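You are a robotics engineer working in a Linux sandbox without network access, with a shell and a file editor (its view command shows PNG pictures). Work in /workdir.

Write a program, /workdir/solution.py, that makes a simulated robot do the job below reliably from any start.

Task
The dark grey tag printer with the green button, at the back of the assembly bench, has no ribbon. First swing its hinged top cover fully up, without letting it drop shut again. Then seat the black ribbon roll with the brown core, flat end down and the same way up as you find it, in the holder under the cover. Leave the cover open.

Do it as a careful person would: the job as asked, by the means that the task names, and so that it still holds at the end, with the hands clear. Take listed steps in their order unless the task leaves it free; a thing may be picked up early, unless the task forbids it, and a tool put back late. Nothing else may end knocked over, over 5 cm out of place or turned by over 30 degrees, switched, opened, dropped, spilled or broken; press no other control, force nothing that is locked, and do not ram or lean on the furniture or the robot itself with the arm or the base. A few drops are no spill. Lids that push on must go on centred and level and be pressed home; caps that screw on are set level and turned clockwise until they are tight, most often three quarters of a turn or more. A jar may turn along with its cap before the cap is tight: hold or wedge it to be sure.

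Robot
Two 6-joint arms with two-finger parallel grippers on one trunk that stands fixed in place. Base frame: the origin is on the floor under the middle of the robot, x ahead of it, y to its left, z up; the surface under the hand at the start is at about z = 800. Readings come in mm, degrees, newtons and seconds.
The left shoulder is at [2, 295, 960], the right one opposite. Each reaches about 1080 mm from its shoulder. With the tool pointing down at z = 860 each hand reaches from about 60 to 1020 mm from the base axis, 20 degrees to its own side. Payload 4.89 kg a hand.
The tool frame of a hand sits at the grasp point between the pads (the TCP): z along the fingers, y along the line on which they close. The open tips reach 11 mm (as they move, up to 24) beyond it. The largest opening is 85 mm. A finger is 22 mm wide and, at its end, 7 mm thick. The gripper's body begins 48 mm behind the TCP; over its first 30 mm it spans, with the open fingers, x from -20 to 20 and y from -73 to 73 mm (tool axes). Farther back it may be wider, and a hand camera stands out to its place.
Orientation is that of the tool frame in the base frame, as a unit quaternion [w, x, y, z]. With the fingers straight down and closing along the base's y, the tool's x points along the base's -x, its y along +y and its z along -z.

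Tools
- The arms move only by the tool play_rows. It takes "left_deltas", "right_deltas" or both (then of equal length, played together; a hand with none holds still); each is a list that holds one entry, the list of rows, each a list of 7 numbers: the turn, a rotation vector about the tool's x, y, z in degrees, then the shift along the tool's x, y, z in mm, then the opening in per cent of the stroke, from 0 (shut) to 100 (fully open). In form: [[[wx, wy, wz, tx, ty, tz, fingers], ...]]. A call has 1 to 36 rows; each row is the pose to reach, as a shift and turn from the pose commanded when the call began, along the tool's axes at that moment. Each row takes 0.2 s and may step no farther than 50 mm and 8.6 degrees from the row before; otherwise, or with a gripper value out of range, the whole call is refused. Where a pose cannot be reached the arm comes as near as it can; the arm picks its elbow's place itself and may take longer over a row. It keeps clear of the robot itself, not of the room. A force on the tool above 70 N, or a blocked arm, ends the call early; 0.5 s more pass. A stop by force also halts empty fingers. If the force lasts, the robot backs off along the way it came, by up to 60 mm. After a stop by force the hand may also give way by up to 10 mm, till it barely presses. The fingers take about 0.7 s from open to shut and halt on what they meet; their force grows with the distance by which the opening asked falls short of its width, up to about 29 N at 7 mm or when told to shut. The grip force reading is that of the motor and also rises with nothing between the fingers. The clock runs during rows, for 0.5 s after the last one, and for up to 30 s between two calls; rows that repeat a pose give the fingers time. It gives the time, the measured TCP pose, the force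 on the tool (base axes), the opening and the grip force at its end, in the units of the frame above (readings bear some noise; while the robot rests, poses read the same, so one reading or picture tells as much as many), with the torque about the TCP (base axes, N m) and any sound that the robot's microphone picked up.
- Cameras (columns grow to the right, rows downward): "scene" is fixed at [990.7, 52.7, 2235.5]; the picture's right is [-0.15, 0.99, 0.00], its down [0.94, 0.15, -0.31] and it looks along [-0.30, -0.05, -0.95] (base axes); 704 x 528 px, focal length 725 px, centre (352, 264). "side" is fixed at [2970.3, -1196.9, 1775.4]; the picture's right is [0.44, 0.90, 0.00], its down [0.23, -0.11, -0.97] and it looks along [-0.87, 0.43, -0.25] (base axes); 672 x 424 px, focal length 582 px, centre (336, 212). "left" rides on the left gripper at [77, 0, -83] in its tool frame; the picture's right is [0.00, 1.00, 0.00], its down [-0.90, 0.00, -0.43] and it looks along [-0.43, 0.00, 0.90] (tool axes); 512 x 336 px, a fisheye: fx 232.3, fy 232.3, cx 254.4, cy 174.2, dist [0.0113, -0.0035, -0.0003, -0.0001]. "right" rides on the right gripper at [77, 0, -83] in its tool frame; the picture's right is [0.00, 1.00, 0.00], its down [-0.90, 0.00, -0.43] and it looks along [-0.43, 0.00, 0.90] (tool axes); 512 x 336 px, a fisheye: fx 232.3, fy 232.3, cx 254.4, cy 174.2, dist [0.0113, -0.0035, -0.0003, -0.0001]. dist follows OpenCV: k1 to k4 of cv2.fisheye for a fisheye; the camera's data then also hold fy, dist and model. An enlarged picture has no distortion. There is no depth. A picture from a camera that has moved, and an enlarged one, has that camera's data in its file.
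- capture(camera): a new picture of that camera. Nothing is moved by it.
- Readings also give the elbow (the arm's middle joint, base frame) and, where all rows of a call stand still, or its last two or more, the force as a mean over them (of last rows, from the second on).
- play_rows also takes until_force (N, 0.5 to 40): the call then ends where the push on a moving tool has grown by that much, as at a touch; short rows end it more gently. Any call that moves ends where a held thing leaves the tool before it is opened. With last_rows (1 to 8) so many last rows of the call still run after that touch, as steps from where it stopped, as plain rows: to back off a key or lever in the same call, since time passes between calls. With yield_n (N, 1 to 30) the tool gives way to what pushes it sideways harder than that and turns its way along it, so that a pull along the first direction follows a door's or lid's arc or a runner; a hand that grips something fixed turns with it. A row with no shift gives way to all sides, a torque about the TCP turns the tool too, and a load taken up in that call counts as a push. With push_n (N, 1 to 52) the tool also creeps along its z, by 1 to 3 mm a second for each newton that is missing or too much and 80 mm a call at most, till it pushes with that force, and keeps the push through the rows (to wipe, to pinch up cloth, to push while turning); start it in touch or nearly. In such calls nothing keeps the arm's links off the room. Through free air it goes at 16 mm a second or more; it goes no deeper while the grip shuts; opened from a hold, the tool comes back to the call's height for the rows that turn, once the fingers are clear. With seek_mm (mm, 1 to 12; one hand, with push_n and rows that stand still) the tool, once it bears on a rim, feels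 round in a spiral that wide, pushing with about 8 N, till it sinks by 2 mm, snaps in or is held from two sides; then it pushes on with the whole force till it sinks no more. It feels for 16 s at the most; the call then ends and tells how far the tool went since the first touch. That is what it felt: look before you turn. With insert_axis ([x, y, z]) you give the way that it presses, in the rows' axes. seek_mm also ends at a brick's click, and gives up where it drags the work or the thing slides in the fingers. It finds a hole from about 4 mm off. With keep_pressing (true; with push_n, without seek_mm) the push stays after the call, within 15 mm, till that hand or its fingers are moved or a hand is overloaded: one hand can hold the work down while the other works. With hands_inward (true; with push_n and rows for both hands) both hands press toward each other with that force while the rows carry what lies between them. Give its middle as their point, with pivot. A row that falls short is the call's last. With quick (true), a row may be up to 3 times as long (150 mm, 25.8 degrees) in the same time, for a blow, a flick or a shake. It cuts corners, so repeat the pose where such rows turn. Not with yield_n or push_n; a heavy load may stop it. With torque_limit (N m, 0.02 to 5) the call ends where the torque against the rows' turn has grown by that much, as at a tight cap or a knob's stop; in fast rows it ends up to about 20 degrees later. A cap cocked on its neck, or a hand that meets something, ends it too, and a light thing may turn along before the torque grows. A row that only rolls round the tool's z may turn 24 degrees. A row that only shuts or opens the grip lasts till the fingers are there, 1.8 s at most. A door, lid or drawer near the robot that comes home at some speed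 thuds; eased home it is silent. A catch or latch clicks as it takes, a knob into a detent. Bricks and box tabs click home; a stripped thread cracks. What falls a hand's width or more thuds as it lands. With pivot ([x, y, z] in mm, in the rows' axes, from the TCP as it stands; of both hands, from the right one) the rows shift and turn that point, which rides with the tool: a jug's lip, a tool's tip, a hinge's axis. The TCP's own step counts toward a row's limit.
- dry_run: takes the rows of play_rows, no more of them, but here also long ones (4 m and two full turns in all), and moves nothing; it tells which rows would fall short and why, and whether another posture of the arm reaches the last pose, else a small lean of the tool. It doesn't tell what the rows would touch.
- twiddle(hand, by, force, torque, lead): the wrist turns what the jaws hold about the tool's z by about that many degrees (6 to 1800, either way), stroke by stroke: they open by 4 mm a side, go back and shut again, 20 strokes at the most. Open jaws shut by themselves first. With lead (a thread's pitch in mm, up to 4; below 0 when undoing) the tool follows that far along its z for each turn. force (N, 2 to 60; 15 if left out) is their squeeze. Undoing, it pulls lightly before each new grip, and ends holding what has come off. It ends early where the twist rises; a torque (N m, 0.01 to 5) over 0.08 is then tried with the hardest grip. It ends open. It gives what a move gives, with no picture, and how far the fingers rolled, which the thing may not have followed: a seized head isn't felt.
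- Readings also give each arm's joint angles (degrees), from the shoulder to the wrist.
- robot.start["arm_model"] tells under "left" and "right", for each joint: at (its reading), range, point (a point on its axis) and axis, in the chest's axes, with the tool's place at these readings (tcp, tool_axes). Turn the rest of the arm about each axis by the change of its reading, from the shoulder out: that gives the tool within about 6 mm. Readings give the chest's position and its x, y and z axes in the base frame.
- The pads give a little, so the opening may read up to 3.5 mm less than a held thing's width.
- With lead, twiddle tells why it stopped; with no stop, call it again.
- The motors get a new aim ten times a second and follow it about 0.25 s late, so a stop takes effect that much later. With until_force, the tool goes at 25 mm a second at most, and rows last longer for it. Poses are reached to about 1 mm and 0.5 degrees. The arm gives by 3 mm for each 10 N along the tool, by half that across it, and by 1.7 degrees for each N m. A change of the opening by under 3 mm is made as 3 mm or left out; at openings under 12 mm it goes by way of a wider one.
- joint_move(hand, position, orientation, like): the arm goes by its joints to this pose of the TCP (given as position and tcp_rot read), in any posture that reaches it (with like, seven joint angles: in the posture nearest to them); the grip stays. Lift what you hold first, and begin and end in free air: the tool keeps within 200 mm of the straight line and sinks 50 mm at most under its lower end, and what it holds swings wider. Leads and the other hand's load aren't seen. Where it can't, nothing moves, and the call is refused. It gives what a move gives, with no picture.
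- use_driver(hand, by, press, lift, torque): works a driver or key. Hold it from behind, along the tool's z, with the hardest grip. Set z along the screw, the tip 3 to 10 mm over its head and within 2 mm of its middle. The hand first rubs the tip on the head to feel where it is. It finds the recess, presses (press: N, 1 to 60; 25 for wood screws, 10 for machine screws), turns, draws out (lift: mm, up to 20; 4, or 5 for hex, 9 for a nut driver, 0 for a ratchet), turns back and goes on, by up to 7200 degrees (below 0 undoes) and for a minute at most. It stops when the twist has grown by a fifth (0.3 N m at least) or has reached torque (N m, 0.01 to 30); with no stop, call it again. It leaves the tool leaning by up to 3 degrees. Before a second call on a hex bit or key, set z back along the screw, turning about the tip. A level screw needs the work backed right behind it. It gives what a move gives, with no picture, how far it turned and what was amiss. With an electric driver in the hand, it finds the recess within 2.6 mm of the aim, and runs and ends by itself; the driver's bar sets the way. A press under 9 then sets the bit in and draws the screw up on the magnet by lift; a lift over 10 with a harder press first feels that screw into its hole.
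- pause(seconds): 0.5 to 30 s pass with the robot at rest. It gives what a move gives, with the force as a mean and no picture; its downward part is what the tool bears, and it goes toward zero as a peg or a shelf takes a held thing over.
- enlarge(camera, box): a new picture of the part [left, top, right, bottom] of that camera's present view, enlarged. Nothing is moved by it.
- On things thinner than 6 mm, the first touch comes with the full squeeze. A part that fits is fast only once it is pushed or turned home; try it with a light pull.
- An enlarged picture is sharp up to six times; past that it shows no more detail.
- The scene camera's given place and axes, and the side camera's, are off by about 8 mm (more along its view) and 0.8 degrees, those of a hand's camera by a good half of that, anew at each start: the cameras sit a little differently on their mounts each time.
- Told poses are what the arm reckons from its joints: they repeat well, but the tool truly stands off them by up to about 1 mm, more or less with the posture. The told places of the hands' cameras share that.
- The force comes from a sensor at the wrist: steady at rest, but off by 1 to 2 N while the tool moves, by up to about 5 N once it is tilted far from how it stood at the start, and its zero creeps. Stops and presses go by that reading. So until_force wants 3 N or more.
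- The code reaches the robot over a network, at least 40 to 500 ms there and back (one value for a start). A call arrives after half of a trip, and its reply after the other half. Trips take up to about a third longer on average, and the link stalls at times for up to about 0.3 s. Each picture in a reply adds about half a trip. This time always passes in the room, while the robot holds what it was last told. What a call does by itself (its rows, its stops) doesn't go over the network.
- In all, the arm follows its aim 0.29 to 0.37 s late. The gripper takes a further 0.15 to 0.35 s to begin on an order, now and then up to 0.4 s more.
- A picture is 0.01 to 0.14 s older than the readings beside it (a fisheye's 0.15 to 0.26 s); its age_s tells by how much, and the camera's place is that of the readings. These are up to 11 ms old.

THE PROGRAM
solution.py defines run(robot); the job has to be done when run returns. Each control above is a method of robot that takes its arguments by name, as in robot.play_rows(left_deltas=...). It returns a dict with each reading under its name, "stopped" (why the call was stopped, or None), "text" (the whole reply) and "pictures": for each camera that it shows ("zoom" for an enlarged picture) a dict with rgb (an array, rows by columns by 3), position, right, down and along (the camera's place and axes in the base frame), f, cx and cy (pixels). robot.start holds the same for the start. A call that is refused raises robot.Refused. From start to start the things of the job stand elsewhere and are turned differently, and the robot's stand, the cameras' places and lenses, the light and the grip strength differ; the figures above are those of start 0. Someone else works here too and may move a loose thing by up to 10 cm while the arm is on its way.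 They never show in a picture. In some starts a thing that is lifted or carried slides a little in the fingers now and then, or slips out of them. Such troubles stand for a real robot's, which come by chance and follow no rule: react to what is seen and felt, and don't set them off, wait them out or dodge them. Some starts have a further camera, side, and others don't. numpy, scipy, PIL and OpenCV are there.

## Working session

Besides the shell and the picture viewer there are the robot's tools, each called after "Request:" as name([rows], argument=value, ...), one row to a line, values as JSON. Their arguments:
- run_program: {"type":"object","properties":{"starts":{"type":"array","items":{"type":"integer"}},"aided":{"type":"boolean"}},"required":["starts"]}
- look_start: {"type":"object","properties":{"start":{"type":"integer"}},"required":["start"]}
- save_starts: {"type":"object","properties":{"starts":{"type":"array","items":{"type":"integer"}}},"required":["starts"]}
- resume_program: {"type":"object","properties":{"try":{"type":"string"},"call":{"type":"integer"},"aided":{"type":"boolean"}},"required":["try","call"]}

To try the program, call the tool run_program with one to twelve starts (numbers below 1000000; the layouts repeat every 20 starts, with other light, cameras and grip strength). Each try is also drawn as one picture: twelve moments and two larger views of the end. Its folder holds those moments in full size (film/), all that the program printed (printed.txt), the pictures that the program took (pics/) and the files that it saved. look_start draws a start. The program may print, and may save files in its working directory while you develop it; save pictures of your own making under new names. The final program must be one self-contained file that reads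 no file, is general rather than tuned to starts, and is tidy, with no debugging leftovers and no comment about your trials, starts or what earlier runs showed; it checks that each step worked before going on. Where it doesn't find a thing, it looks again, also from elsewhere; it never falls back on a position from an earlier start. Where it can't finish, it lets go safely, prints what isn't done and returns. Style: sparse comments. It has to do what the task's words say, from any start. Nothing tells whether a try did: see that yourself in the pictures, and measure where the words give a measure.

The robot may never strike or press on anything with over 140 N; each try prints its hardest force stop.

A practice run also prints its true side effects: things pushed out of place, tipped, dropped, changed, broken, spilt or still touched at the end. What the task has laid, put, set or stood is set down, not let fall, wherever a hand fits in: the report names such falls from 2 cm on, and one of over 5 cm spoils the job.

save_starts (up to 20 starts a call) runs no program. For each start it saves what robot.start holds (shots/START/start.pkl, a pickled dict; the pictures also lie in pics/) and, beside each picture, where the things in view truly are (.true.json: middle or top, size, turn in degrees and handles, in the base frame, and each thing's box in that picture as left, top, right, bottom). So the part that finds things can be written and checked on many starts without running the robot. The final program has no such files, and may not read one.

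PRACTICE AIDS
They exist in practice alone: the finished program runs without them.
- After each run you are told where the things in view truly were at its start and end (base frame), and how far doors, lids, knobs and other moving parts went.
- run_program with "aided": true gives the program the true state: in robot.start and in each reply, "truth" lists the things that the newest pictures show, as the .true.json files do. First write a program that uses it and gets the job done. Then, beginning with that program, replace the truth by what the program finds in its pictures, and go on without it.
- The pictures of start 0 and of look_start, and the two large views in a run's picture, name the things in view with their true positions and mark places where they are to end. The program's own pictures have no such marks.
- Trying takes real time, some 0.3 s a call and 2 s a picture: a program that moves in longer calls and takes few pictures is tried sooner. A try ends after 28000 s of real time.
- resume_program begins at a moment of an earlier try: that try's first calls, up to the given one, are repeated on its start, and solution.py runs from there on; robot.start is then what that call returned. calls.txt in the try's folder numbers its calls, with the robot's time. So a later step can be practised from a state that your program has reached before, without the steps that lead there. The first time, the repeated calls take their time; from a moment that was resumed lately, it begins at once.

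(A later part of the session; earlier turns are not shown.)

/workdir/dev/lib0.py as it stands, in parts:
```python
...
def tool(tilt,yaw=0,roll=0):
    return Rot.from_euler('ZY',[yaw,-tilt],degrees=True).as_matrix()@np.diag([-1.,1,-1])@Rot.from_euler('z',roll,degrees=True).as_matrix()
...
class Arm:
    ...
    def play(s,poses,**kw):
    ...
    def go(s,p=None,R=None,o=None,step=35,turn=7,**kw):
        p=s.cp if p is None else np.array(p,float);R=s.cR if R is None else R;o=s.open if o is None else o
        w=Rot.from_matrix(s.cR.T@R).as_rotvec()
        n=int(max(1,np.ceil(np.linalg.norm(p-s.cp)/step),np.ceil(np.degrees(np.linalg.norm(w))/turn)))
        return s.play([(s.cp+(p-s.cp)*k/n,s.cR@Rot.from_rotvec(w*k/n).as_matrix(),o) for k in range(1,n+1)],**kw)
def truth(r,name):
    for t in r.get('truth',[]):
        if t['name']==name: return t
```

View /workdir/runs/003_start0/film.png

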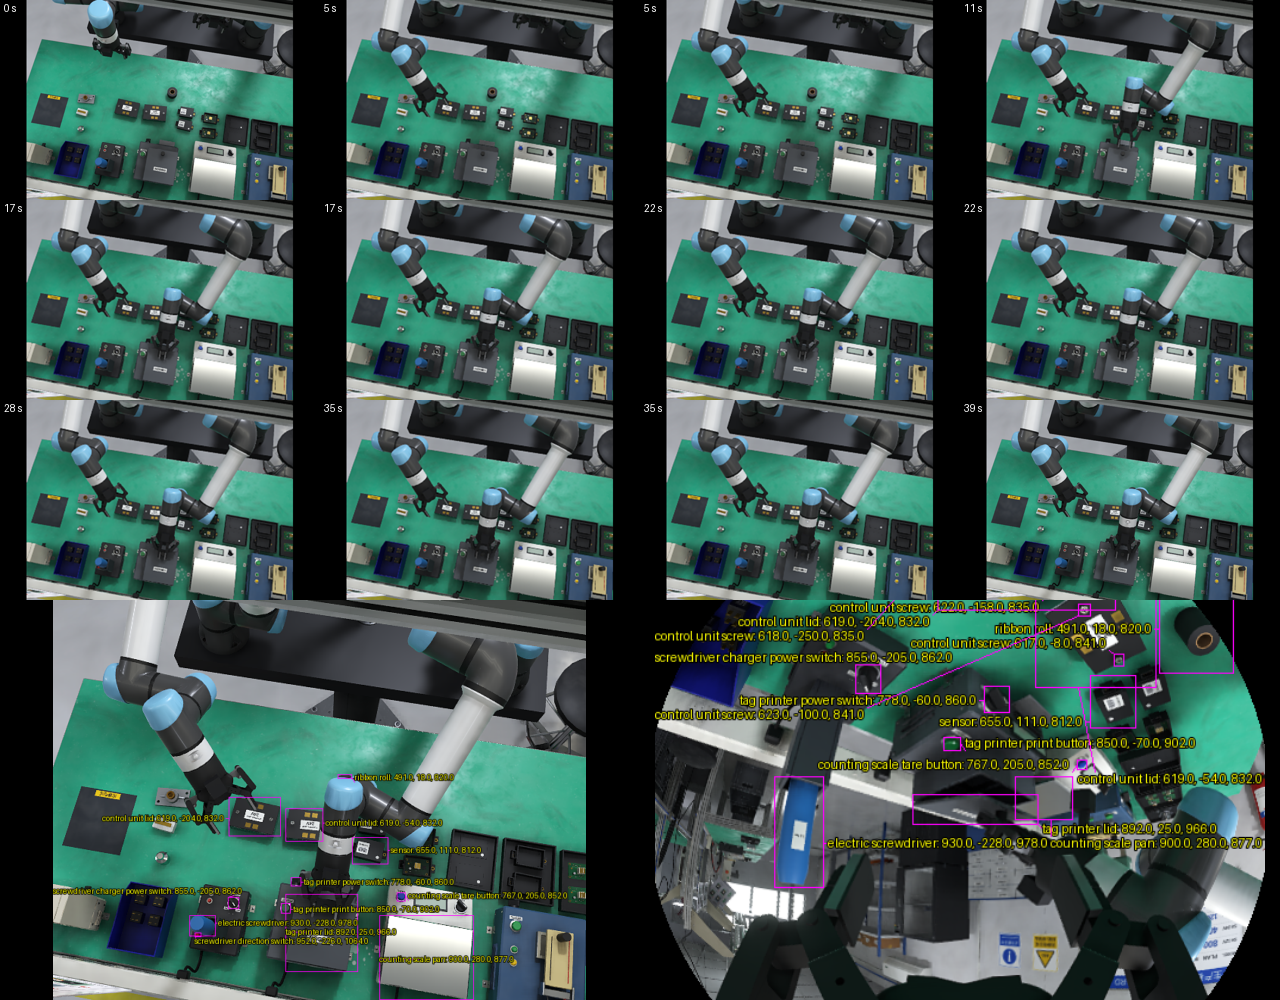

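```bash
cd /workdir/dev; cat lib0.py > ../solution.py; cat >> ../solution.py <<'EOF'
def run(robot):
    L=Arm(robot,'left');R=Arm(robot,'right')
    lid=truth(robot.start,'tag printer lid');K=np.array(lid['handles'][0]);P=np.array(lid['pivot'])
    R.go([400,-350,1250])
    T=tool(70);G=K+[-4,0,6]
    L.go(G-T[:,2]*70+[0,0,40],T,o=50)
    L.go(G-T[:,2]*50)
    L.go(G,step=20)
    L.go(o=0)
    def ro(a,v): return P+Rot.from_euler('y',a,degrees=True).apply(v-P)
    def ang():
        t=truth(robot.capture(camera='scene'),'tag printer lid');return t and t['now']
    for a in (1.5,3,4.5,6,8,10,14):
        L.go(ro(a,G),tool(70-a))
    L.go(o=50);robot.pause(seconds=2);print('ANG14',ang());L.go(o=0)
    L.play([(ro(a,G),tool(70-a),0) for a in np.linspace(14,40,10)[1:]])
    L.go(o=50);print('ANG40',ang())
    L.go(L.cp-L.cR[:,2]*50)
    L.go([P[0]-230,P[1],1080],tool(60),o=0)
    T=tool(75)
    L.go([P[0]-230,P[1],1000],T)
    robot.enlarge(camera='left',box=[126,76,386,336])
    def tip(a,r): return P+Rot.from_euler('y',a,degrees=True).apply([-r,0,-2])-T[:,2]*24-T[:,0]*-11
    L.go(tip(32,120))
    for a0 in range(32,92,15):
        L.play([(tip(a,120-(a-32)*.25),T,0) for a in np.linspace(a0,a0+15,5)[1:]])
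    print('ANG92',ang())
    for a in (96,99,101,103):
        L.go(tip(a,105))
    print('ANG103',ang())
    L.go([P[0]-100,P[1],1080],tool(45),o=100)
    L.go([P[0]-90,P[1],1070],tool(15))
    robot.enlarge(camera='left',box=[126,40,386,300])
    L.go([P[0]-120,P[1],1080],tool(15))
    r=robot.enlarge(camera='left',box=[176,80,336,240])
    print(r['truth'])
EOF
```

```text
(no output)
```

Request:
run_program(starts=[0,5,6,12], aided=true)

```text
start 0: the program ran to its end; ended at 65 s after 39 calls; force stops 0; side effects: none; picture: runs/004_start0/film.png
truly, at the start (base frame, mm): tag printer lid middle [891.0, 25.0, 952.0], turned to -0.0 degrees (shut 0.0, open 100.0); ribbon roll middle [491.0, 18.0, 820.0], turned -69.0 degrees; tag printer ribbon seat top [895.0, 25.0, 903.0], turned -90.0 degrees; control unit lid middle [619.0, -204.0, 832.0], turned to -0.0 degrees (shut 0.0, open 110.0); control unit middle [620.0, -204.0, 815.0], turned -93.0 degrees; control unit lid middle [619.0, -54.0, 832.0], turned to -0.0 degrees (shut 0.0, open 110.0)
truly, at the end (base frame, mm): tag printer lid middle [982.0, 25.0, 1032.0], turned to 100.0 degrees (shut 0.0, open 100.0); ribbon roll middle [491.0, 18.0, 820.0], turned -69.0 degrees; tag printer ribbon seat top [895.0, 25.0, 903.0], turned -90.0 degrees; tag printer print button middle [850.0, -70.0, 902.0], slid to -0.0 (shut 0.0, open 5.0); tag printer power switch middle [778.0, -60.0, 860.0], turned to 0.0 degrees (shut 0.0, open 90.0); screwdriver direction switch middle [952.0, -226.0, 1064.0], slid to -0.0 (shut 0.0, open 10.0); electric screwdriver middle [930.0, -228.0, 978.0], turned -90.0 degrees; counting scale tare button middle [767.0, 205.0, 852.0], slid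 to -0.0 (shut 0.0, open 5.0); screwdriver charger power switch middle [855.0, -205.0, 862.0], turned to 0.0 degrees (shut 0.0, open 90.0); counting scale pan middle [900.0, 280.0, 877.0], slid to -0.0 (shut -1.0, open 9.0); sensor middle [655.0, 111.0, 812.0], turned -94.0 degrees; control unit lid middle [619.0, -54.0, 832.0], turned to -0.0 degrees (shut 0.0, open 110.0); control unit middle [620.0, -54.0, 815.0], turned -86.0 degrees; sensor middle [585.0, 111.0, 812.0], turned -90.0 degrees; loaded housing middle [675.0, 241.0, 811.0], turned -87.0 degrees; circuit board middle [675.0, 241.0, 810.0], turned -87.0 degrees
truly, parts that move: tag printer lid turns from 0 (shut) to 100 (open) degrees: -0 at the start, -0 to 100 on the way, 100 at the end; control unit lid turns from 0 (shut) to 110 (open) degrees: -0 at the start, -0 to -0 on the way, -0 at the end; control unit lid turns from 0 (shut) to 110 (open) degrees: -0 at the start, -0 to -0 on the way, -0 at the end; tag printer print button slides from 0 (shut) to 5 (open) mm: -0 at the start, -0 to -0 on the way, -0 at the end; tag printer power switch turns from 0 (shut) to 90 (open) degrees: 0 at the start, 0 to 0 on the way, 0 at the end; counting scale tare button slides from 0 (shut) to 5 (open) mm: -0 at the start, -0 to -0 on the way, -0 at the end; control unit lid turns from 0 (shut) to 110 (open) degrees: -0 at the start, -0 to -0 on the way, -0 at the end; screwdriver charger power switch turns from 0 (shut) to 90 (open) degrees: 0 at the start, 0 to 0 on the way, 0 at the end
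}, {'name': 'ribbon roll', 'centre': [491.0, 18.0, 820.0], 'size': [54.0, 54.0, 40.0], 'yaw': -69.0, 'tilt': 0, 'foot_top_z': [800.0, 840.0]}, {'name': 'tag printer ribbon seat', 'top': [895.0, 25.0, 903.0], 'size': [60.0, 60.0], 'yaw': -90.0}, {'name': 'tag printer print button', 'centre': [850.0, -70.0, 902.0], 'handles': [[850.0, -70.0, 907.0]], 'moves': 'slides', 'axis': [0.0, 0.0, -1.0], 'now': -0.0, 'shut_open': [0.0, 5.0]}, {'name': 'tag printer power switch', 'centre': [778.0, -60.0, 860.0], 'handles': [[774.0, -60.0, 860.0]], 'moves': 'turns', 'axis': [1.0, 0.0, 0.0], 'pivot': [790.0, -60.0, 860.0], 'now': 0.0, 'shut_open': [0.0, 90.0]}, {'name': 'screwdriver direction switch', 'centre': [952.0, -226.0, 1064.0], 'handles': [[953.0, -226.0, 1064.0]], 'moves': 'slides', 'axis': [0.0, 0.02, 1.0], 'now': -0.0, 'shut_open': [0.0, 10.0]}, {'name': 'electric screwdriver', 'centre': [930.0, -228.0, 978.0], 'size': [35.0, 35.0, 240.0], 'yaw': -90.0, 'tilt': 1, 'foot_top_z': [858.0, 1098.0]}, {'name': 'counting scale tare button', 'centre': [767.0, 205.0, 852.0], 'handles': [[765.0, 205.0, 856.0]], 'moves': 'slides', 'axis': [0.36, 0.0, -0.93], 'now': -0.0, 'shut_open': [0.0, 5.0]}, {'name': 'screwdriver charger power switch', 'centre': [855.0, -205.0, 862.0], 'handles': [[855.0, -205.0, 866.0]], 'moves': 'turns', 'axis': [0.0, 0.0, -1.0], 'pivot': [855.0, -205.0, 850.0], 'now': 0.0, 'shut_open': [0.0, 90.0]}, {'name': 'counting scale pan', 'centre': [900.0, 280.0, 877.0], 'moves': 'slides', 'axis': [0.0, 0.0, -1.0], 'now': -0.0, 'shut_open': [-1.0, 9.0]}, {'name': 'sensor', 'centre': [655.0, 111.0, 812.0], 'size': [96.0, 52.0, 25.0], 'yaw': -94.0, 'tilt': 0, 'foot_top_z': [800.0, 825.0]}, {'name': 'control unit lid', 'centre': [619.0, -54.0, 832.0], 'handles': [[580.0, -57.0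, 832.0]], 'moves': 'turns', 'axis': [-0.07, 1.0, 0.0], 'pivot': [660.0, -51.0, 831.0], 'now': -0.0, 'shut_open': [0.0, 110.0]}, {'name': 'control unit', 'centre': [620.0, -54.0, 815.0], 'size': [120.0, 80.0, 30.0], 'yaw': -86.0, 'tilt': 0, 'foot_top_z': [800.0, 830.0]}, {'name': 'sensor', 'centre': [585.0, 111.0, 812.0], 'size': [96.0, 52.0, 25.0], 'yaw': -90.0, 'tilt': 0, 'foot_top_z': [800.0, 825.0]}, {'name': 'loaded housing', 'centre': [675.0, 241.0, 811.0], 'size': [96.0, 52.0, 22.0], 'yaw': -87.0, 'tilt': 0, 'foot_top_z': [800.0, 822.0]}, {'name': 'circuit board', 'centre': [675.0, 241.0, 810.0], 'size': [62.0, 42.0, 14.0], 'yaw': -87.0, 'tilt': 0, 'foot_top_z': [803.0, 817.0]}]

start 5: the program ran to its end; ended at 47 s after 39 calls; force stops 0; side effects: none; picture: runs/004_start5/film.png
truly, at the start (base frame, mm): tag printer lid middle [941.0, 25.0, 952.0], turned to -0.0 degrees (shut 0.0, open 100.0); ribbon roll middle [431.0, -225.0, 820.0], turned -39.0 degrees
truly, at the end (base frame, mm): tag printer lid middle [1032.0, 25.0, 1032.0], turned to 100.0 degrees (shut 0.0, open 100.0); ribbon roll middle [431.0, -225.0, 820.0], turned -39.0 degrees; tag printer ribbon seat top [945.0, 25.0, 903.0], turned -90.0 degrees; tag printer print button middle [900.0, -70.0, 902.0], slid to -0.0 (shut 0.0, open 5.0); tag printer power switch middle [828.0, -60.0, 860.0], turned to 0.0 degrees (shut 0.0, open 90.0); screwdriver direction switch middle [1002.0, -226.0, 1064.0], slid to -0.0 (shut 0.0, open 10.0); electric screwdriver middle [980.0, -228.0, 978.0], turned -90.0 degrees; counting scale tare button middle [817.0, 205.0, 852.0], slid to -0.0 (shut 0.0, open 5.0); screwdriver charger power switch middle [905.0, -205.0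, 862.0], turned to 0.0 degrees (shut 0.0, open 90.0); counting scale pan middle [950.0, 280.0, 877.0], slid to -0.0 (shut -1.0, open 9.0); counting scale power switch middle [815.0, 355.0, 856.0], turned to 0.0 degrees (shut 0.0, open 90.0); sensor middle [586.0, 55.0, 812.0], turned -94.0 degrees; loaded housing middle [606.0, 185.0, 811.0], turned -87.0 degrees; circuit board middle [606.0, 185.0, 810.0], turned -87.0 degrees; control unit lid middle [550.0, -110.0, 832.0], turned to -0.0 degrees (shut 0.0, open 110.0)
truly, parts that move: tag printer lid turns from 0 (shut) to 100 (open) degrees: -0 at the start, -0 to 100 on the way, 100 at the end; tag printer print button slides from 0 (shut) to 5 (open) mm: -0 at the start, -0 to -0 on the way, -0 at the end; tag printer power switch turns from 0 (shut) to 90 (open) degrees: 0 at the start, 0 to 0 on the way, 0 at the end; counting scale tare button slides from 0 (shut) to 5 (open) mm: -0 at the start, -0 to -0 on the way, -0 at the end; screwdriver charger power switch turns from 0 (shut) to 90 (open) degrees: 0 at the start, 0 to 0 on the way, 0 at the end; screwdriver direction switch slides from 0 (shut) to 10 (open) mm: -0 at the start, -0 to -0 on the way, -0 at the end; counting scale pan slides from -1 (shut) to 9 (open) mm: -0 at the start, -0 to -0 on the way, -0 at the end; control unit lid turns from 0 (shut) to 110 (open) degrees: -0 at the start, -0 to -0 on the way, -0 at the end
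0.03] gap 84.8 0.0 None {}
[{'name': 'tag printer lid', 'centre': [1032.0, 25.0, 1032.0], 'handles': [[1060.0, 25.0, 1079.0]], 'moves': 'turns', 'axis': [0.0, 1.0, 0.0], 'pivot': [1020.0, 25.0, 954.0], 'now': 100.0, 'shut_open': [0.0, 100.0]}, {'name': 'ribbon roll', 'centre': [431.0, -225.0, 820.0], 'size': [54.0, 54.0, 40.0], 'yaw': -39.0, 'tilt': 0, 'foot_top_z': [800.0, 840.0]}, {'name': 'tag printer ribbon seat', 'top': [945.0, 25.0, 903.0], 'size': [60.0, 60.0], 'yaw': -90.0}, {'name': 'tag printer print button', 'centre': [900.0, -70.0, 902.0], 'handles': [[900.0, -70.0, 907.0]], 'moves': 'slides', 'axis': [0.0, 0.0, -1.0], 'now': -0.0, 'shut_open': [0.0, 5.0]}, {'name': 'tag printer power switch', 'centre': [828.0, -60.0, 860.0], 'handles': [[824.0, -60.0, 860.0]], 'moves': 'turns', 'axis': [1.0, 0.0, 0.0], 'pivot': [840.0, -60.0, 860.0], 'now': 0.0, 'shut_open': [0.0, 90.0]}, {'name': 'screwdriver direction switch', 'centre': [1002.0, -226.0, 1064.0], 'handles': [[1003.0, -226.0, 1064.0]], 'moves': 'slides', 'axis': [0.0, 0.02, 1.0], 'now': -0.0, 'shut_open': [0.0, 10.0]}, {'name': 'electric screwdriver', 'centre': [980.0, -228.0, 978.0], 'size': [35.0, 35.0, 240.0], 'yaw': -90.0, 'tilt': 1, 'foot_top_z': [858.0, 1098.0]}, {'name': 'screwdriver charger power switch', 'centre': [905.0, -205.0, 862.0], 'handles': [[905.0, -205.0, 866.0]], 'moves': 'turns', 'axis': [0.0, 0.0, -1.0], 'pivot': [905.0, -205.0, 850.0], 'now': 0.0, 'shut_open': [0.0, 90.0]}, {'name': 'counting scale pan', 'centre': [950.0, 280.0, 877.0], 'moves': 'slides', 'axis': [0.0, 0.0, -1.0], 'now': -0.0, 'shut_open': [-1.0, 9.0]}, {'name': 'counting scale power switch', 'centre': [815.0, 355.0, 856.0], 'handles': [[813.0, 355.0, 860.0]], 'moves': 'turns', 'axis': [0.36, 0.0, -0.93], 'pivot': [819.0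, 355.0, 845.0], 'now': 0.0, 'shut_open': [0.0, 90.0]}, {'name': 'sensor', 'centre': [586.0, 55.0, 812.0], 'size': [96.0, 52.0, 25.0], 'yaw': -94.0, 'tilt': 0, 'foot_top_z': [800.0, 825.0]}, {'name': 'loaded housing', 'centre': [606.0, 185.0, 811.0], 'size': [96.0, 52.0, 22.0], 'yaw': -87.0, 'tilt': 0, 'foot_top_z': [800.0, 822.0]}, {'name': 'circuit board', 'centre': [606.0, 185.0, 810.0], 'size': [62.0, 42.0, 14.0], 'yaw': -87.0, 'tilt': 0, 'foot_top_z': [803.0, 817.0]}, {'name': 'control unit lid', 'centre': [550.0, -110.0, 832.0], 'handles': [[511.0, -113.0, 832.0]], 'moves': 'turns', 'axis': [-0.07, 1.0, 0.0], 'pivot': [591.0, -107.0, 831.0], 'now': -0.0, 'shut_open': [0.0, 110.0]}]

start 6: the program ran to its end; ended at 54 s after 39 calls; force stops 0; side effects: none; picture: runs/004_start6/film.png
truly, at the start (base frame, mm): tag printer lid middle [841.0, -25.0, 952.0], turned to -0.0 degrees (shut 0.0, open 100.0); ribbon roll middle [343.0, -117.0, 820.0], turned -1.0 degrees; control unit screw middle [536.0, -114.0, 841.0], slid to 0.0 (shut 0.0, open 6.0); control unit lid middle [538.0, -160.0, 832.0], turned to -0.0 degrees (shut 0.0, open 110.0); loaded housing middle [514.0, 135.0, 811.0], turned -90.0 degrees; circuit board middle [514.0, 135.0, 810.0], turned -90.0 degrees; control unit lid middle [538.0, -310.0, 832.0], turned to -0.0 degrees (shut 0.0, open 110.0); cover middle [518.0, 277.0, 805.0], turned -89.0 degrees; control unit middle [539.0, -160.0, 815.0], turned -86.0 degrees; loaded housing middle [594.0, 135.0, 811.0], turned -87.0 degrees; circuit board middle [594.0, 135.0, 810.0], turned -87.0 degrees; tray middle [554.0, 275.0, 811.0], turned -91.0 degrees
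truly, at the end (base frame, mm): tag printer lid middle [932.0, -25.0, 1032.0], turned to 100.0 degrees (shut 0.0, open 100.0); ribbon roll middle [343.0, -117.0, 820.0], turned -1.0 degrees; tag printer ribbon seat top [845.0, -25.0, 903.0], turned -90.0 degrees; tag printer print button middle [800.0, -120.0, 902.0], slid to -0.0 (shut 0.0, open 5.0); screwdriver direction switch middle [902.0, -276.0, 1064.0], slid to -0.0 (shut 0.0, open 10.0); electric screwdriver middle [880.0, -278.0, 978.0], turned -90.0 degrees; counting scale tare button middle [717.0, 155.0, 852.0], slid to -0.0 (shut 0.0, open 5.0); screwdriver charger power switch middle [805.0, -255.0, 862.0], turned to 0.0 degrees (shut 0.0, open 90.0); counting scale pan middle [850.0, 230.0, 877.0], slid to -0.0 (shut -1.0, open 9.0); sensor middle [574.0, 5.0, 812.0], turned -94.0 degrees; control unit screw middle [536.0, -114.0, 841.0], slid to 0.0 (shut 0.0, open 6.0); loaded housing middle [594.0, 135.0, 811.0], turned -87.0 degrees; circuit board middle [594.0, 135.0, 810.0], turned -87.0 degrees; control unit lid middle [538.0, -160.0, 832.0], turned to -0.0 degrees (shut 0.0, open 110.0); control unit middle [539.0, -160.0, 815.0], turned -86.0 degrees; sensor middle [504.0, 5.0, 812.0], turned -90.0 degrees
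truly, parts that move: tag printer lid turns from 0 (shut) to 100 (open) degrees: -0 at the start, -0 to 100 on the way, 100 at the end; control unit screw slides from 0 (shut) to 6 (open) mm: 0 at the start, 0 to 6 on the way, 0 at the end; control unit lid turns from 0 (shut) to 110 (open) degrees: -0 at the start, -0 to -0 on the way, -0 at the end; control unit lid turns from 0 (shut) to 110 (open) degrees: -0 at the start, -0 to -0 on the way, -0 at the end; control unit lid turns from 0 (shut) to 110 (open) degrees: -0 at the start, -0 to -0 on the way, -0 at the end; tag printer print button slides from 0 (shut) to 5 (open) mm: -0 at the start, -0 to -0 on the way, -0 at the end; tag printer power switch turns from 0 (shut) to 90 (open) degrees: 0 at the start, 0 to 0 on the way, 0 at the end; counting scale tare button slides from 0 (shut) to 5 (open) mm: -0 at the start, -0 to -0 on the way, -0 at the end
oll', 'centre': [343.0, -117.0, 820.0], 'size': [54.0, 54.0, 40.0], 'yaw': -1.0, 'tilt': 0, 'foot_top_z': [800.0, 840.0]}, {'name': 'tag printer ribbon seat', 'top': [845.0, -25.0, 903.0], 'size': [60.0, 60.0], 'yaw': -90.0}, {'name': 'tag printer print button', 'centre': [800.0, -120.0, 902.0], 'handles': [[800.0, -120.0, 907.0]], 'moves': 'slides', 'axis': [0.0, 0.0, -1.0], 'now': -0.0, 'shut_open': [0.0, 5.0]}, {'name': 'tag printer power switch', 'centre': [728.0, -110.0, 860.0], 'handles': [[724.0, -110.0, 860.0]], 'moves': 'turns', 'axis': [1.0, 0.0, 0.0], 'pivot': [740.0, -110.0, 860.0], 'now': 0.0, 'shut_open': [0.0, 90.0]}, {'name': 'screwdriver direction switch', 'centre': [902.0, -276.0, 1064.0], 'handles': [[903.0, -276.0, 1064.0]], 'moves': 'slides', 'axis': [0.0, 0.02, 1.0], 'now': -0.0, 'shut_open': [0.0, 10.0]}, {'name': 'electric screwdriver',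 'centre': [880.0, -278.0, 978.0], 'size': [35.0, 35.0, 240.0], 'yaw': -90.0, 'tilt': 1, 'foot_top_z': [858.0, 1098.0]}, {'name': 'counting scale tare button', 'centre': [717.0, 155.0, 852.0], 'handles': [[715.0, 155.0, 856.0]], 'moves': 'slides', 'axis': [0.36, 0.0, -0.93], 'now': -0.0, 'shut_open': [0.0, 5.0]}, {'name': 'screwdriver charger power switch', 'centre': [805.0, -255.0, 862.0], 'handles': [[805.0, -255.0, 866.0]], 'moves': 'turns', 'axis': [0.0, 0.0, -1.0], 'pivot': [805.0, -255.0, 850.0], 'now': 0.0, 'shut_open': [0.0, 90.0]}, {'name': 'counting scale pan', 'centre': [850.0, 230.0, 877.0], 'moves': 'slides', 'axis': [0.0, 0.0, -1.0], 'now': -0.0, 'shut_open': [-1.0, 9.0]}, {'name': 'sensor', 'centre': [574.0, 5.0, 812.0], 'size': [96.0, 52.0, 25.0], 'yaw': -94.0, 'tilt': 0, 'foot_top_z': [800.0, 825.0]}, {'name': 'control unit screw', 'centre': [536.0, -114.0, 841.0], 'moves': 'slides', 'axis': [0.0, 0.0, -1.0], 'now': 0.0, 'shut_open': [0.0, 6.0]}, {'name': 'loaded housing', 'centre': [594.0, 135.0, 811.0], 'size': [96.0, 52.0, 22.0], 'yaw': -87.0, 'tilt': 0, 'foot_top_z': [800.0, 822.0]}, {'name': 'circuit board', 'centre': [594.0, 135.0, 810.0], 'size': [62.0, 42.0, 14.0], 'yaw': -87.0, 'tilt': 0, 'foot_top_z': [803.0, 817.0]}, {'name': 'control unit lid', 'centre': [538.0, -160.0, 832.0], 'handles': [[499.0, -163.0, 832.0]], 'moves': 'turns', 'axis': [-0.07, 1.0, 0.0], 'pivot': [579.0, -157.0, 831.0], 'now': -0.0, 'shut_open': [0.0, 110.0]}, {'name': 'control unit', 'centre': [539.0, -160.0, 815.0], 'size': [120.0, 80.0, 30.0], 'yaw': -86.0, 'tilt': 0, 'foot_top_z': [800.0, 830.0]}]

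start 12: the program ran to its end; ended at 49 s after 39 calls; force stops 0; side effects: none; picture: runs/004_start12/film.png
truly, at the start (base frame, mm): tag printer lid middle [891.0, -25.0, 952.0], turned to -0.0 degrees (shut 0.0, open 100.0); ribbon roll middle [302.0, -191.0, 820.0], turned 170.0 degrees; control unit lid middle [489.0, -310.0, 832.0], turned to -0.0 degrees (shut 0.0, open 110.0); control unit lid middle [489.0, -160.0, 832.0], turned to -0.0 degrees (shut 0.0, open 110.0); control unit middle [490.0, -310.0, 815.0], turned -93.0 degrees
truly, at the end (base frame, mm): tag printer lid middle [982.0, -25.0, 1032.0], turned to 100.0 degrees (shut 0.0, open 100.0); ribbon roll middle [302.0, -191.0, 820.0], turned 170.0 degrees; tag printer ribbon seat top [895.0, -25.0, 903.0], turned -90.0 degrees; tag printer print button middle [850.0, -120.0, 902.0], slid to -0.0 (shut 0.0, open 5.0); tag printer power switch middle [778.0, -110.0, 860.0], turned to 0.0 degrees (shut 0.0, open 90.0); screwdriver direction switch middle [952.0, -276.0, 1064.0], slid to -0.0 (shut 0.0, open 10.0); electric screwdriver middle [930.0, -278.0, 978.0], turned -90.0 degrees; counting scale tare button middle [767.0, 155.0, 852.0], slid to -0.0 (shut 0.0, open 5.0); screwdriver charger power switch middle [855.0, -255.0, 862.0], turned to 0.0 degrees (shut 0.0, open 90.0); counting scale pan middle [900.0, 230.0, 877.0], slid to -0.0 (shut -1.0, open 9.0); counting scale power switch middle [765.0, 305.0, 856.0], turned to 0.0 degrees (shut 0.0, open 90.0); sensor middle [525.0, 5.0, 812.0], turned -94.0 degrees; control unit lid middle [489.0, -310.0, 832.0], turned to -0.0 degrees (shut 0.0, open 110.0); loaded housing middle [545.0, 135.0, 811.0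], turned -87.0 degrees; circuit board middle [545.0, 135.0, 810.0], turned -87.0 degrees
truly, parts that move: tag printer lid turns from 0 (shut) to 100 (open) degrees: -0 at the start, -0 to 100 on the way, 100 at the end; control unit lid turns from 0 (shut) to 110 (open) degrees: -0 at the start, -0 to -0 on the way, -0 at the end; control unit lid turns from 0 (shut) to 110 (open) degrees: -0 at the start, -0 to -0 on the way, -0 at the end; control unit lid turns from 0 (shut) to 110 (open) degrees: -0 at the start, -0 to -0 on the way, -0 at the end; tag printer print button slides from 0 (shut) to 5 (open) mm: -0 at the start, -0 to -0 on the way, -0 at the end; tag printer power switch turns from 0 (shut) to 90 (open) degrees: 0 at the start, 0 to 0 on the way, 0 at the end; counting scale tare button slides from 0 (shut) to 5 (open) mm: -0 at the start, -0 to -0 on the way, -0 at the end; screwdriver charger power switch turns from 0 (shut) to 90 (open) degrees: 0 at the start, 0 to 0 on the way, 0 at the end
4.0], 'now': 100.0, 'shut_open': [0.0, 100.0]}, {'name': 'ribbon roll', 'centre': [302.0, -191.0, 820.0], 'size': [54.0, 54.0, 40.0], 'yaw': 170.0, 'tilt': 0, 'foot_top_z': [800.0, 840.0]}, {'name': 'tag printer ribbon seat', 'top': [895.0, -25.0, 903.0], 'size': [60.0, 60.0], 'yaw': -90.0}, {'name': 'tag printer print button', 'centre': [850.0, -120.0, 902.0], 'handles': [[850.0, -120.0, 907.0]], 'moves': 'slides', 'axis': [0.0, 0.0, -1.0], 'now': -0.0, 'shut_open': [0.0, 5.0]}, {'name': 'tag printer power switch', 'centre': [778.0, -110.0, 860.0], 'handles': [[774.0, -110.0, 860.0]], 'moves': 'turns', 'axis': [1.0, 0.0, 0.0], 'pivot': [790.0, -110.0, 860.0], 'now': 0.0, 'shut_open': [0.0, 90.0]}, {'name': 'screwdriver direction switch', 'centre': [952.0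, -276.0, 1064.0], 'handles': [[953.0, -276.0, 1064.0]], 'moves': 'slides', 'axis': [0.0, 0.02, 1.0], 'now': -0.0, 'shut_open': [0.0, 10.0]}, {'name': 'electric screwdriver', 'centre': [930.0, -278.0, 978.0], 'size': [35.0, 35.0, 240.0], 'yaw': -90.0, 'tilt': 1, 'foot_top_z': [858.0, 1098.0]}, {'name': 'counting scale tare button', 'centre': [767.0, 155.0, 852.0], 'handles': [[765.0, 155.0, 856.0]], 'moves': 'slides', 'axis': [0.36, 0.0, -0.93], 'now': -0.0, 'shut_open': [0.0, 5.0]}, {'name': 'screwdriver charger power switch', 'centre': [855.0, -255.0, 862.0], 'handles': [[855.0, -255.0, 866.0]], 'moves': 'turns', 'axis': [0.0, 0.0, -1.0], 'pivot': [855.0, -255.0, 850.0], 'now': 0.0, 'shut_open': [0.0, 90.0]}, {'name': 'counting scale pan', 'centre': [900.0, 230.0, 877.0], 'moves': 'slides', 'axis': [0.0, 0.0, -1.0], 'now': -0.0, 'shut_open': [-1.0, 9.0]}, {'name': 'counting scale power switch', 'centre': [765.0, 305.0, 856.0], 'handles': [[763.0, 305.0, 860.0]], 'moves': 'turns', 'axis': [0.36, 0.0, -0.93], 'pivot': [769.0, 305.0, 845.0], 'now': 0.0, 'shut_open': [0.0, 90.0]}, {'name': 'sensor', 'centre': [525.0, 5.0, 812.0], 'size': [96.0, 52.0, 25.0], 'yaw': -94.0, 'tilt': 0, 'foot_top_z': [800.0, 825.0]}, {'name': 'control unit lid', 'centre': [489.0, -310.0, 832.0], 'handles': [[450.0, -308.0, 832.0]], 'moves': 'turns', 'axis': [0.05, 1.0, 0.0], 'pivot': [530.0, -312.0, 831.0], 'now': -0.0, 'shut_open': [0.0, 110.0]}, {'name': 'loaded housing', 'centre': [545.0, 135.0, 811.0], 'size': [96.0, 52.0, 22.0], 'yaw': -87.0, 'tilt': 0, 'foot_top_z': [800.0, 822.0]}, {'name': 'circuit board', 'centre': [545.0, 135.0, 810.0], 'size': [62.0, 42.0, 14.0], 'yaw': -87.0, 'tilt': 0, 'foot_top_z': [803.0, 817.0]}]
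```

```bash
cd /workdir; for s in 0 5 6 12; do echo == $s; grep -v '^\[' runs/004_start$s/printed.txt | sed -n '5,29p' | sed -E 's/^t [0-9.]+ left //; s/T \[.*\] gap/gap/; s/None \{\}//' | tr -s ' ' | cut -c1-110; done | awk 'NR<=27 || /ANG|==/ || (NR-1)%26<9 || (NR-1)%26>19'; python3 -c "
import cv2,glob,numpy as np
fs=sorted(glob.glob('runs/004_start0/pics/*zoom.png'))+sorted(glob.glob('runs/004_start5/pics/*zoom.png'))
ims=[cv2.imread(f) for f in fs];print(fs)
cv2.imwrite('/tmp/m.png',np.vstack([np.hstack(ims[k:k+3]) for k in range(0,len(ims),3)]))
"
```

```text
== 0
[835.9 24. 977.8] err [-0.1 -1. -0.2] F [-1.1 -3.4 0.7] gap 16.3 29.2 
[836.2 23.9 978.2] err [-0.5 -1.1 -3.3] F [-3.7 -3.4 -4. ] gap 16.3 28.8 
[837.4 24.3 984. ] err [-0. -0.7 -1. ] F [-1.5 -3.6 -1.1] gap 16.3 28.6 
[838.1 24. 987.4] err [-0.2 -1. -1. ] F [ 0.1 -3.2 -3.1] gap 16.3 29.4 
[838.7 24.2 990.9] err [-0.5 -0.8 -1. ] F [-1.3 -4. -3.2] gap 16.3 28.6 
[840.1 24.1 995.1] err [-0.5 -0.9 -1.3] F [-0.6 -4.8 -2.5] gap 16.3 28.7 
[ 842. 24.2 1000.1] err [-0.2 -0.8 -0.8] F [-1.3 -4.6 -2. ] gap 16.3 29.1 
[ 845.1 24. 1008.9] err [-0.7 -1. -0.8] F [-1.8 -5.9 -2.3] gap 16.3 28.7 
[ 845.2 24. 1009. ] err [-0.6 -1. -0.7] F [-1.1 -0.6 -0.4] gap 42.9 0.0 
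ANG14 13.6
[ 845.2 24. 1009. ] err [-0.6 -1. -0.7] F [-1.2 -0.8 -0.2] gap 16.3 28.6 
[ 881.3 24.1 1058.3] err [-1.5 -0.9 -0.2] F [-4.3 -4. -0.5] gap 16.3 28.8 
[ 881.4 24.1 1058.5] err [-1.4 -0.9 -0. ] F [-0.7 -0.6 0.2] gap 42.9 0.1 
ANG40 39.5
[ 858.2 25.5 1101.3] err [ 0.4 0.5 -0.5] F [-0.5 -0.1 -0.2] gap 42.9 0.1 
[ 739.9 25.5 1079.7] err [-0.1 0.5 -0.3] F [-0.9 -0.9 0.4] gap 0.0 19.6 
[ 739.9 26. 1000.8] err [-0.1 1. 0.8] F [-1.8 -1.3 0.8] gap 0.0 19.8 
[ 840.7 25.7 1011. ] err [-0.4 0.7 -0.5] F [-2. -1. 0.] gap 0.0 19.8 
[ 862.6 25.7 1033.5] err [-0.6 0.7 0.3] F [-2.8 -0.9 -0.8] gap 0.0 19.7 
[ 888.8 25.6 1047.8] err [-0.6 0.6 -0.2] F [-2.9 -1.1 -0.3] gap 0.0 19.1 
[ 916.7 25.6 1055. ] err [-0.9 0.6 -0.1] F [-2.3 -1.5 0.4] gap 0.0 18.6 
[ 945.6 25.5 1054.5] err [-0. 0.5 -0.1] F [-2.6 -1. 0.7] gap 0.0 19.3 
ANG92 94.1
[ 952.4 25.3 1054.2] err [-0.6 0.3 -0. ] F [-2.8 -1.1 0.1] gap 0.0 18.8 
[ 956.2 25.2 1054.3] err [-2.2 0.2 0.7] F [-8.9 0.2 0. ] gap 0.0 18.7 
== 5
[885.5 25.2 977.4] err [-0.5 0.2 -0.6] F [-2.1 -0.4 -0.5] gap 16.4 27.2 
[885.8 25.2 977.9] err [-0.9 0.2 -3.6] F [-4.6 0.1 -6. ] gap 16.4 26.6 
[886.9 24.9 984.4] err [-0.5 -0.1 -0.6] F [-2.1 -0.1 -2.8] gap 16.4 27.0 
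[887.8 25.1 987.7] err [-0.5 0.1 -0.7] F [-1.6 0.4 -4.2] gap 16.4 26.8 
[888.7 25. 990.9] err [-0.5 0. -1. ] F [-2.2 0.9 -3.4] gap 16.4 26.7 
[890.2 24.9 995.7] err [-0.4 -0.1 -0.7] F [-1.3 0.5 -3.6] gap 16.4 26.7 
[891.8 25. 999.7] err [-0.4 0. -1.2] F [-1.6 0.8 -2.6] gap 16.4 26.7 
[ 895.3 24.9 1009.5] err [-0.5 -0.1 -0.2] F [-3.1 0.9 -2.3] gap 16.4 26.3 
ANG14 14.1
ANG40 39.7
[ 939.3 25.2 1047.9] err [-0.1 0.2 -0.1] F [-2.5 2.4 -1.6] gap 0.0 18.0 
[ 966.9 24.9 1054.6] err [-0.7 -0.1 -0.5] F [-2.9 2. -0.5] gap 0.0 16.7 
[ 995. 25.2 1054. ] err [-0.6 0.2 -0.6] F [-2.6 2.4 -1. ] gap 0.0 17.2 
ANG92 93.7
[1002.1 25.2 1054.2] err [-0.9 0.2 -0. ] F [-2.1 2.3 -1.1] gap 0.0 16.9 
[1006.4 24.8 1053.1] err [-2. -0.2 -0.5] F [-8.5 3.4 -1.4] gap 0.0 17.1 
== 6
[786.1 -25.4 977.8] err [ 0.1 -0.4 -0.2] F [-0.1 -1.6 0.8] gap 16.4 28.7 
[786.3 -25.4 978.3] err [-0.4 -0.4 -3.2] F [-1.1 -2.9 -4.9] gap 16.4 29.3 
[787.4 -25.6 984.7] err [-0. -0.6 -0.3] F [ 2. -4. -2.7] gap 16.4 29.2 
[788.3 -25.3 988. ] err [ 0. -0.3 -0.4] F [ 0.7 -2.3 -2.6] gap 16.4 28.9 
[789.4 -25.4 991.9] err [ 0.2 -0.4 0. ] F [ 2. -2.5 -2. ] gap 16.4 28.7 
[790.7 -25.4 996.3] err [ 0.1 -0.4 -0.1] F [ 2. -1.8 -0.9] gap 16.4 28.5 
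[ 792.3 -25.4 1000.3] err [ 0.1 -0.4 -0.6] F [ 1.8 -2.1 -2.1] gap 16.4 28.9 
[ 795.9 -25.4 1009.5] err [ 0.1 -0.4 -0.2] F [-0.7 -2.5 -1.2] gap 16.4 29.0 
ANG14 13.9
ANG40 39.8
[ 839. -24.8 1048.4] err [-0.4 0.2 0.4] F [-1.5 0.8 0.3] gap 0.0 19.6 
[ 866.7 -24.6 1055.7] err [-0.9 0.4 0.6] F [-1.6 0.8 0.9] gap 0.0 19.3 
[ 895.2 -24.9 1054.9] err [-0.4 0.1 0.3] F [-1.8 1.1 0.7] gap 0.0 18.9 
ANG92 94.0
[ 902.6 -25.1 1054.9] err [-0.4 -0.1 0.7] F [-1.3 0.7 1.3] gap 0.0 19.2 
[ 906.4 -25. 1053.8] err [-2. 0. 0.2] F [-6.9 1.6 0.3] gap 0.0 18.8 
== 12
[836.3 -24.6 977.6] err [ 0.3 0.4 -0.4] F [ 2.5 -2.4 -3. ] gap 16.3 33.7 
[836.5 -24.6 978. ] err [-0.2 0.4 -3.5] F [ 0.1 -0.8 -11.3] gap 16.3 33.9 
[837.6 -24.5 984.9] err [ 0.2 0.5 -0.1] F [ 2. -0.4 -1.3] gap 16.3 33.5 
[838. -24.5 986.2] err [-0.3 0.5 -2.2] F [ 3.4 -0.2 -3.7] gap 16.3 34.2 
[839.2 -24.6 990.3] err [-0. 0.4 -1.6] F [ 3.1 -0.7 -3.4] gap 16.3 34.2 
[840.4 -24.5 994.5] err [-0.2 0.5 -1.9] F [ 1.8 0. -4.3] gap 16.3 34.2 
[841.8 -24.6 998.8] err [-0.4 0.4 -2.1] F [ 0.8 -0.8 -4.3] gap 16.3 33.6 
[ 845.3 -24.4 1007.8] err [-0.5 0.6 -1.9] F [ 2. -1.6 -5.1] gap 16.3 33.6 
ANG14 13.3
ANG40 38.9
[ 888.8 -24.3 1047.4] err [-0.6 0.7 -0.6] F [ 0. -1.3 -2.7] gap 0.0 24.2 
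[ 917.1 -24.5 1054. ] err [-0.5 0.5 -1.1] F [ 0.1 0.5 -2.5] gap 0.0 24.2 
[ 945.6 -24.2 1053.7] err [-0. 0.8 -0.9] F [ 1.1 -0.5 -2.4] gap 0.0 23.4 
ANG92 93.9
[ 952.7 -24.3 1053.7] err [-0.3 0.7 -0.5] F [ 0. -0.7 -1.7] gap 0.0 24.0 
[ 957. -24.3 1053.1] err [-1.4 0.7 -0.5] F [-2.6 0. -2.6] gap 0.0 24.3 
['runs/004_start0/pics/029_zoom.png', 'runs/004_start0/pics/046_zoom.png', 'runs/004_start0/pics/048_zoom.png', 'runs/004_start5/pics/027_zoom.png', 'runs/004_start5/pics/043_zoom.png', 'runs/004_start5/pics/045_zoom.png']
```

View /tmp/m.png

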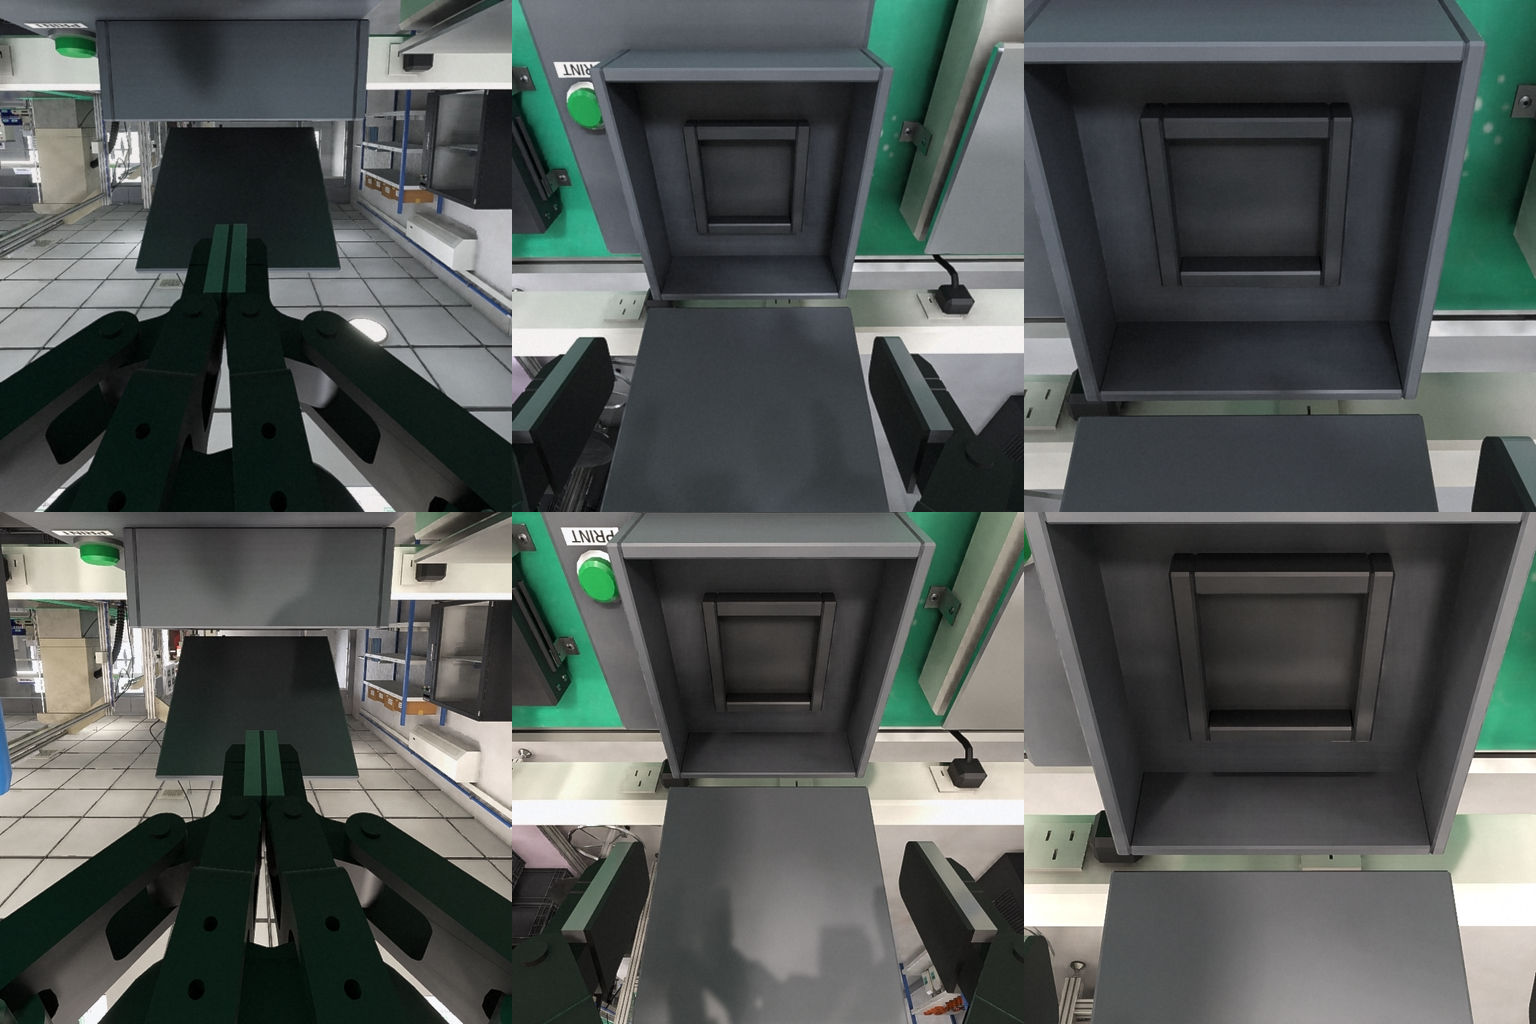

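```bash
cd /workdir/dev; cat lib0.py > ../solution.py; cat >> ../solution.py <<'EOF'
CAM=np.array([77,0,-83.]);ALONG=np.array([-.43,0,.903])
def run(robot):
    lid=truth(robot.start,'tag printer lid');K=np.array(lid['handles'][0]);P=np.array(lid['pivot'])
    side,other,sg=('left','right',1) if P[1]>=0 else ('right','left',-1)
    L=Arm(robot,side);R=Arm(robot,other)
    S=P+[-75,0,-51]
    def look(tgt,T,d,h=120,cv=150):
        L.go(np.array(tgt)-T@ALONG*d-T@CAM,T,turn=8)
        return robot.enlarge(camera=side,box=[254-h,cv-h,254+h,cv+h])
    R.go([350,-400*sg,1250])
    look([880,0,950],tool(15),520)
    tg=S+[-35,-20,20]
    look(tg,tool(12),270)
    look(tg,tool(25,0,-90*sg),270)
    look(tg,tool(35,10*sg,-175*sg),270)
    look(tg,tool(25,0,-90*sg),270)
    look(tg+[-20,0,0],tool(45),260)
    T=tool(70);G=K+[-4,0,6]
    L.go(G-T[:,2]*50,T,o=50)
    L.go(G,step=20)
    L.go(o=0)
    def ro(a,v): return P+Rot.from_euler('y',a,degrees=True).apply(v-P)
    L.play([(ro(a,G),tool(70-a),0) for a in [1,2,3,4,5,7,10,13,16,20,24,28,32,36,40]])
    L.go(o=50)
    L.go(L.cp-L.cR[:,2]*50)
    L.go([P[0]-230,P[1],1080],tool(60),o=0)
    T=tool(75)
    L.go([P[0]-230,P[1],1000],T)
    def tip(a,r): return P+Rot.from_euler('y',a,degrees=True).apply([-r,0,-2])-T[:,2]*24-T[:,0]*-11
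    L.go(tip(32,120))
    L.play([(tip(a,120-(a-32)*.25),T,0) for a in np.linspace(32,92,17)[1:]])
    L.go(tip(102,105),step=3,until_force=5)
    L.go([P[0]-150,P[1],1080],tool(45),o=100)
    robot.enlarge(camera=side,box=[126,40,386,300])
    L.go([P[0]-170,P[1],1100],tool(30,0,-90*sg))
    T=tool(30,0,-180*sg)
    L.go(S+[-30,0,130],T)
    robot.enlarge(camera=side,box=[134,30,374,270])
    r=robot.capture(camera='scene')
    c=np.array(truth(r,'ribbon roll')['centre'])
    L.go([S[0]-200,S[1],1100])
    for h in (200,90,90):
        L.go(c+[0,0,h]);r=robot.enlarge(camera=side,box=[134,40,374,280])
        t=truth(r,'ribbon roll') or truth(robot.capture(camera='scene'),'ribbon roll');c=np.array(t['centre']);print('ROLL',c)
    def rel(tag):
        r=robot.enlarge(camera=side,box=[154,120,354,320]);t=truth(r,'ribbon roll')
        print('REL',tag,t and (np.array(t['centre'])-L.p,t['tilt']),L.gap);return t and np.array(t['centre'])-L.p
    L.go(c+[-4,0,19],step=15);rel('open')
    L.go(o=0);rel('shut')
    L.go(L.cp+[0,0,180],step=20);rel('up')
    L.go(S+[-4,0,100],step=30);d=rel('over')
    if L.gap<40: return
    L.go([S[0]-d[0],S[1]-d[1],S[2]+20-d[2]+20],step=15);rel('low')
    L.go(L.cp-[0,0,26],step=3,until_force=5);rel('down')
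    L.go(o=78);rel('free')
    L.go(S+[-30,0,130],step=15);rel('end')
    L.go([450,300*sg,1250],tool(75,0,-175*sg))
EOF
```

```text
(no output)
```

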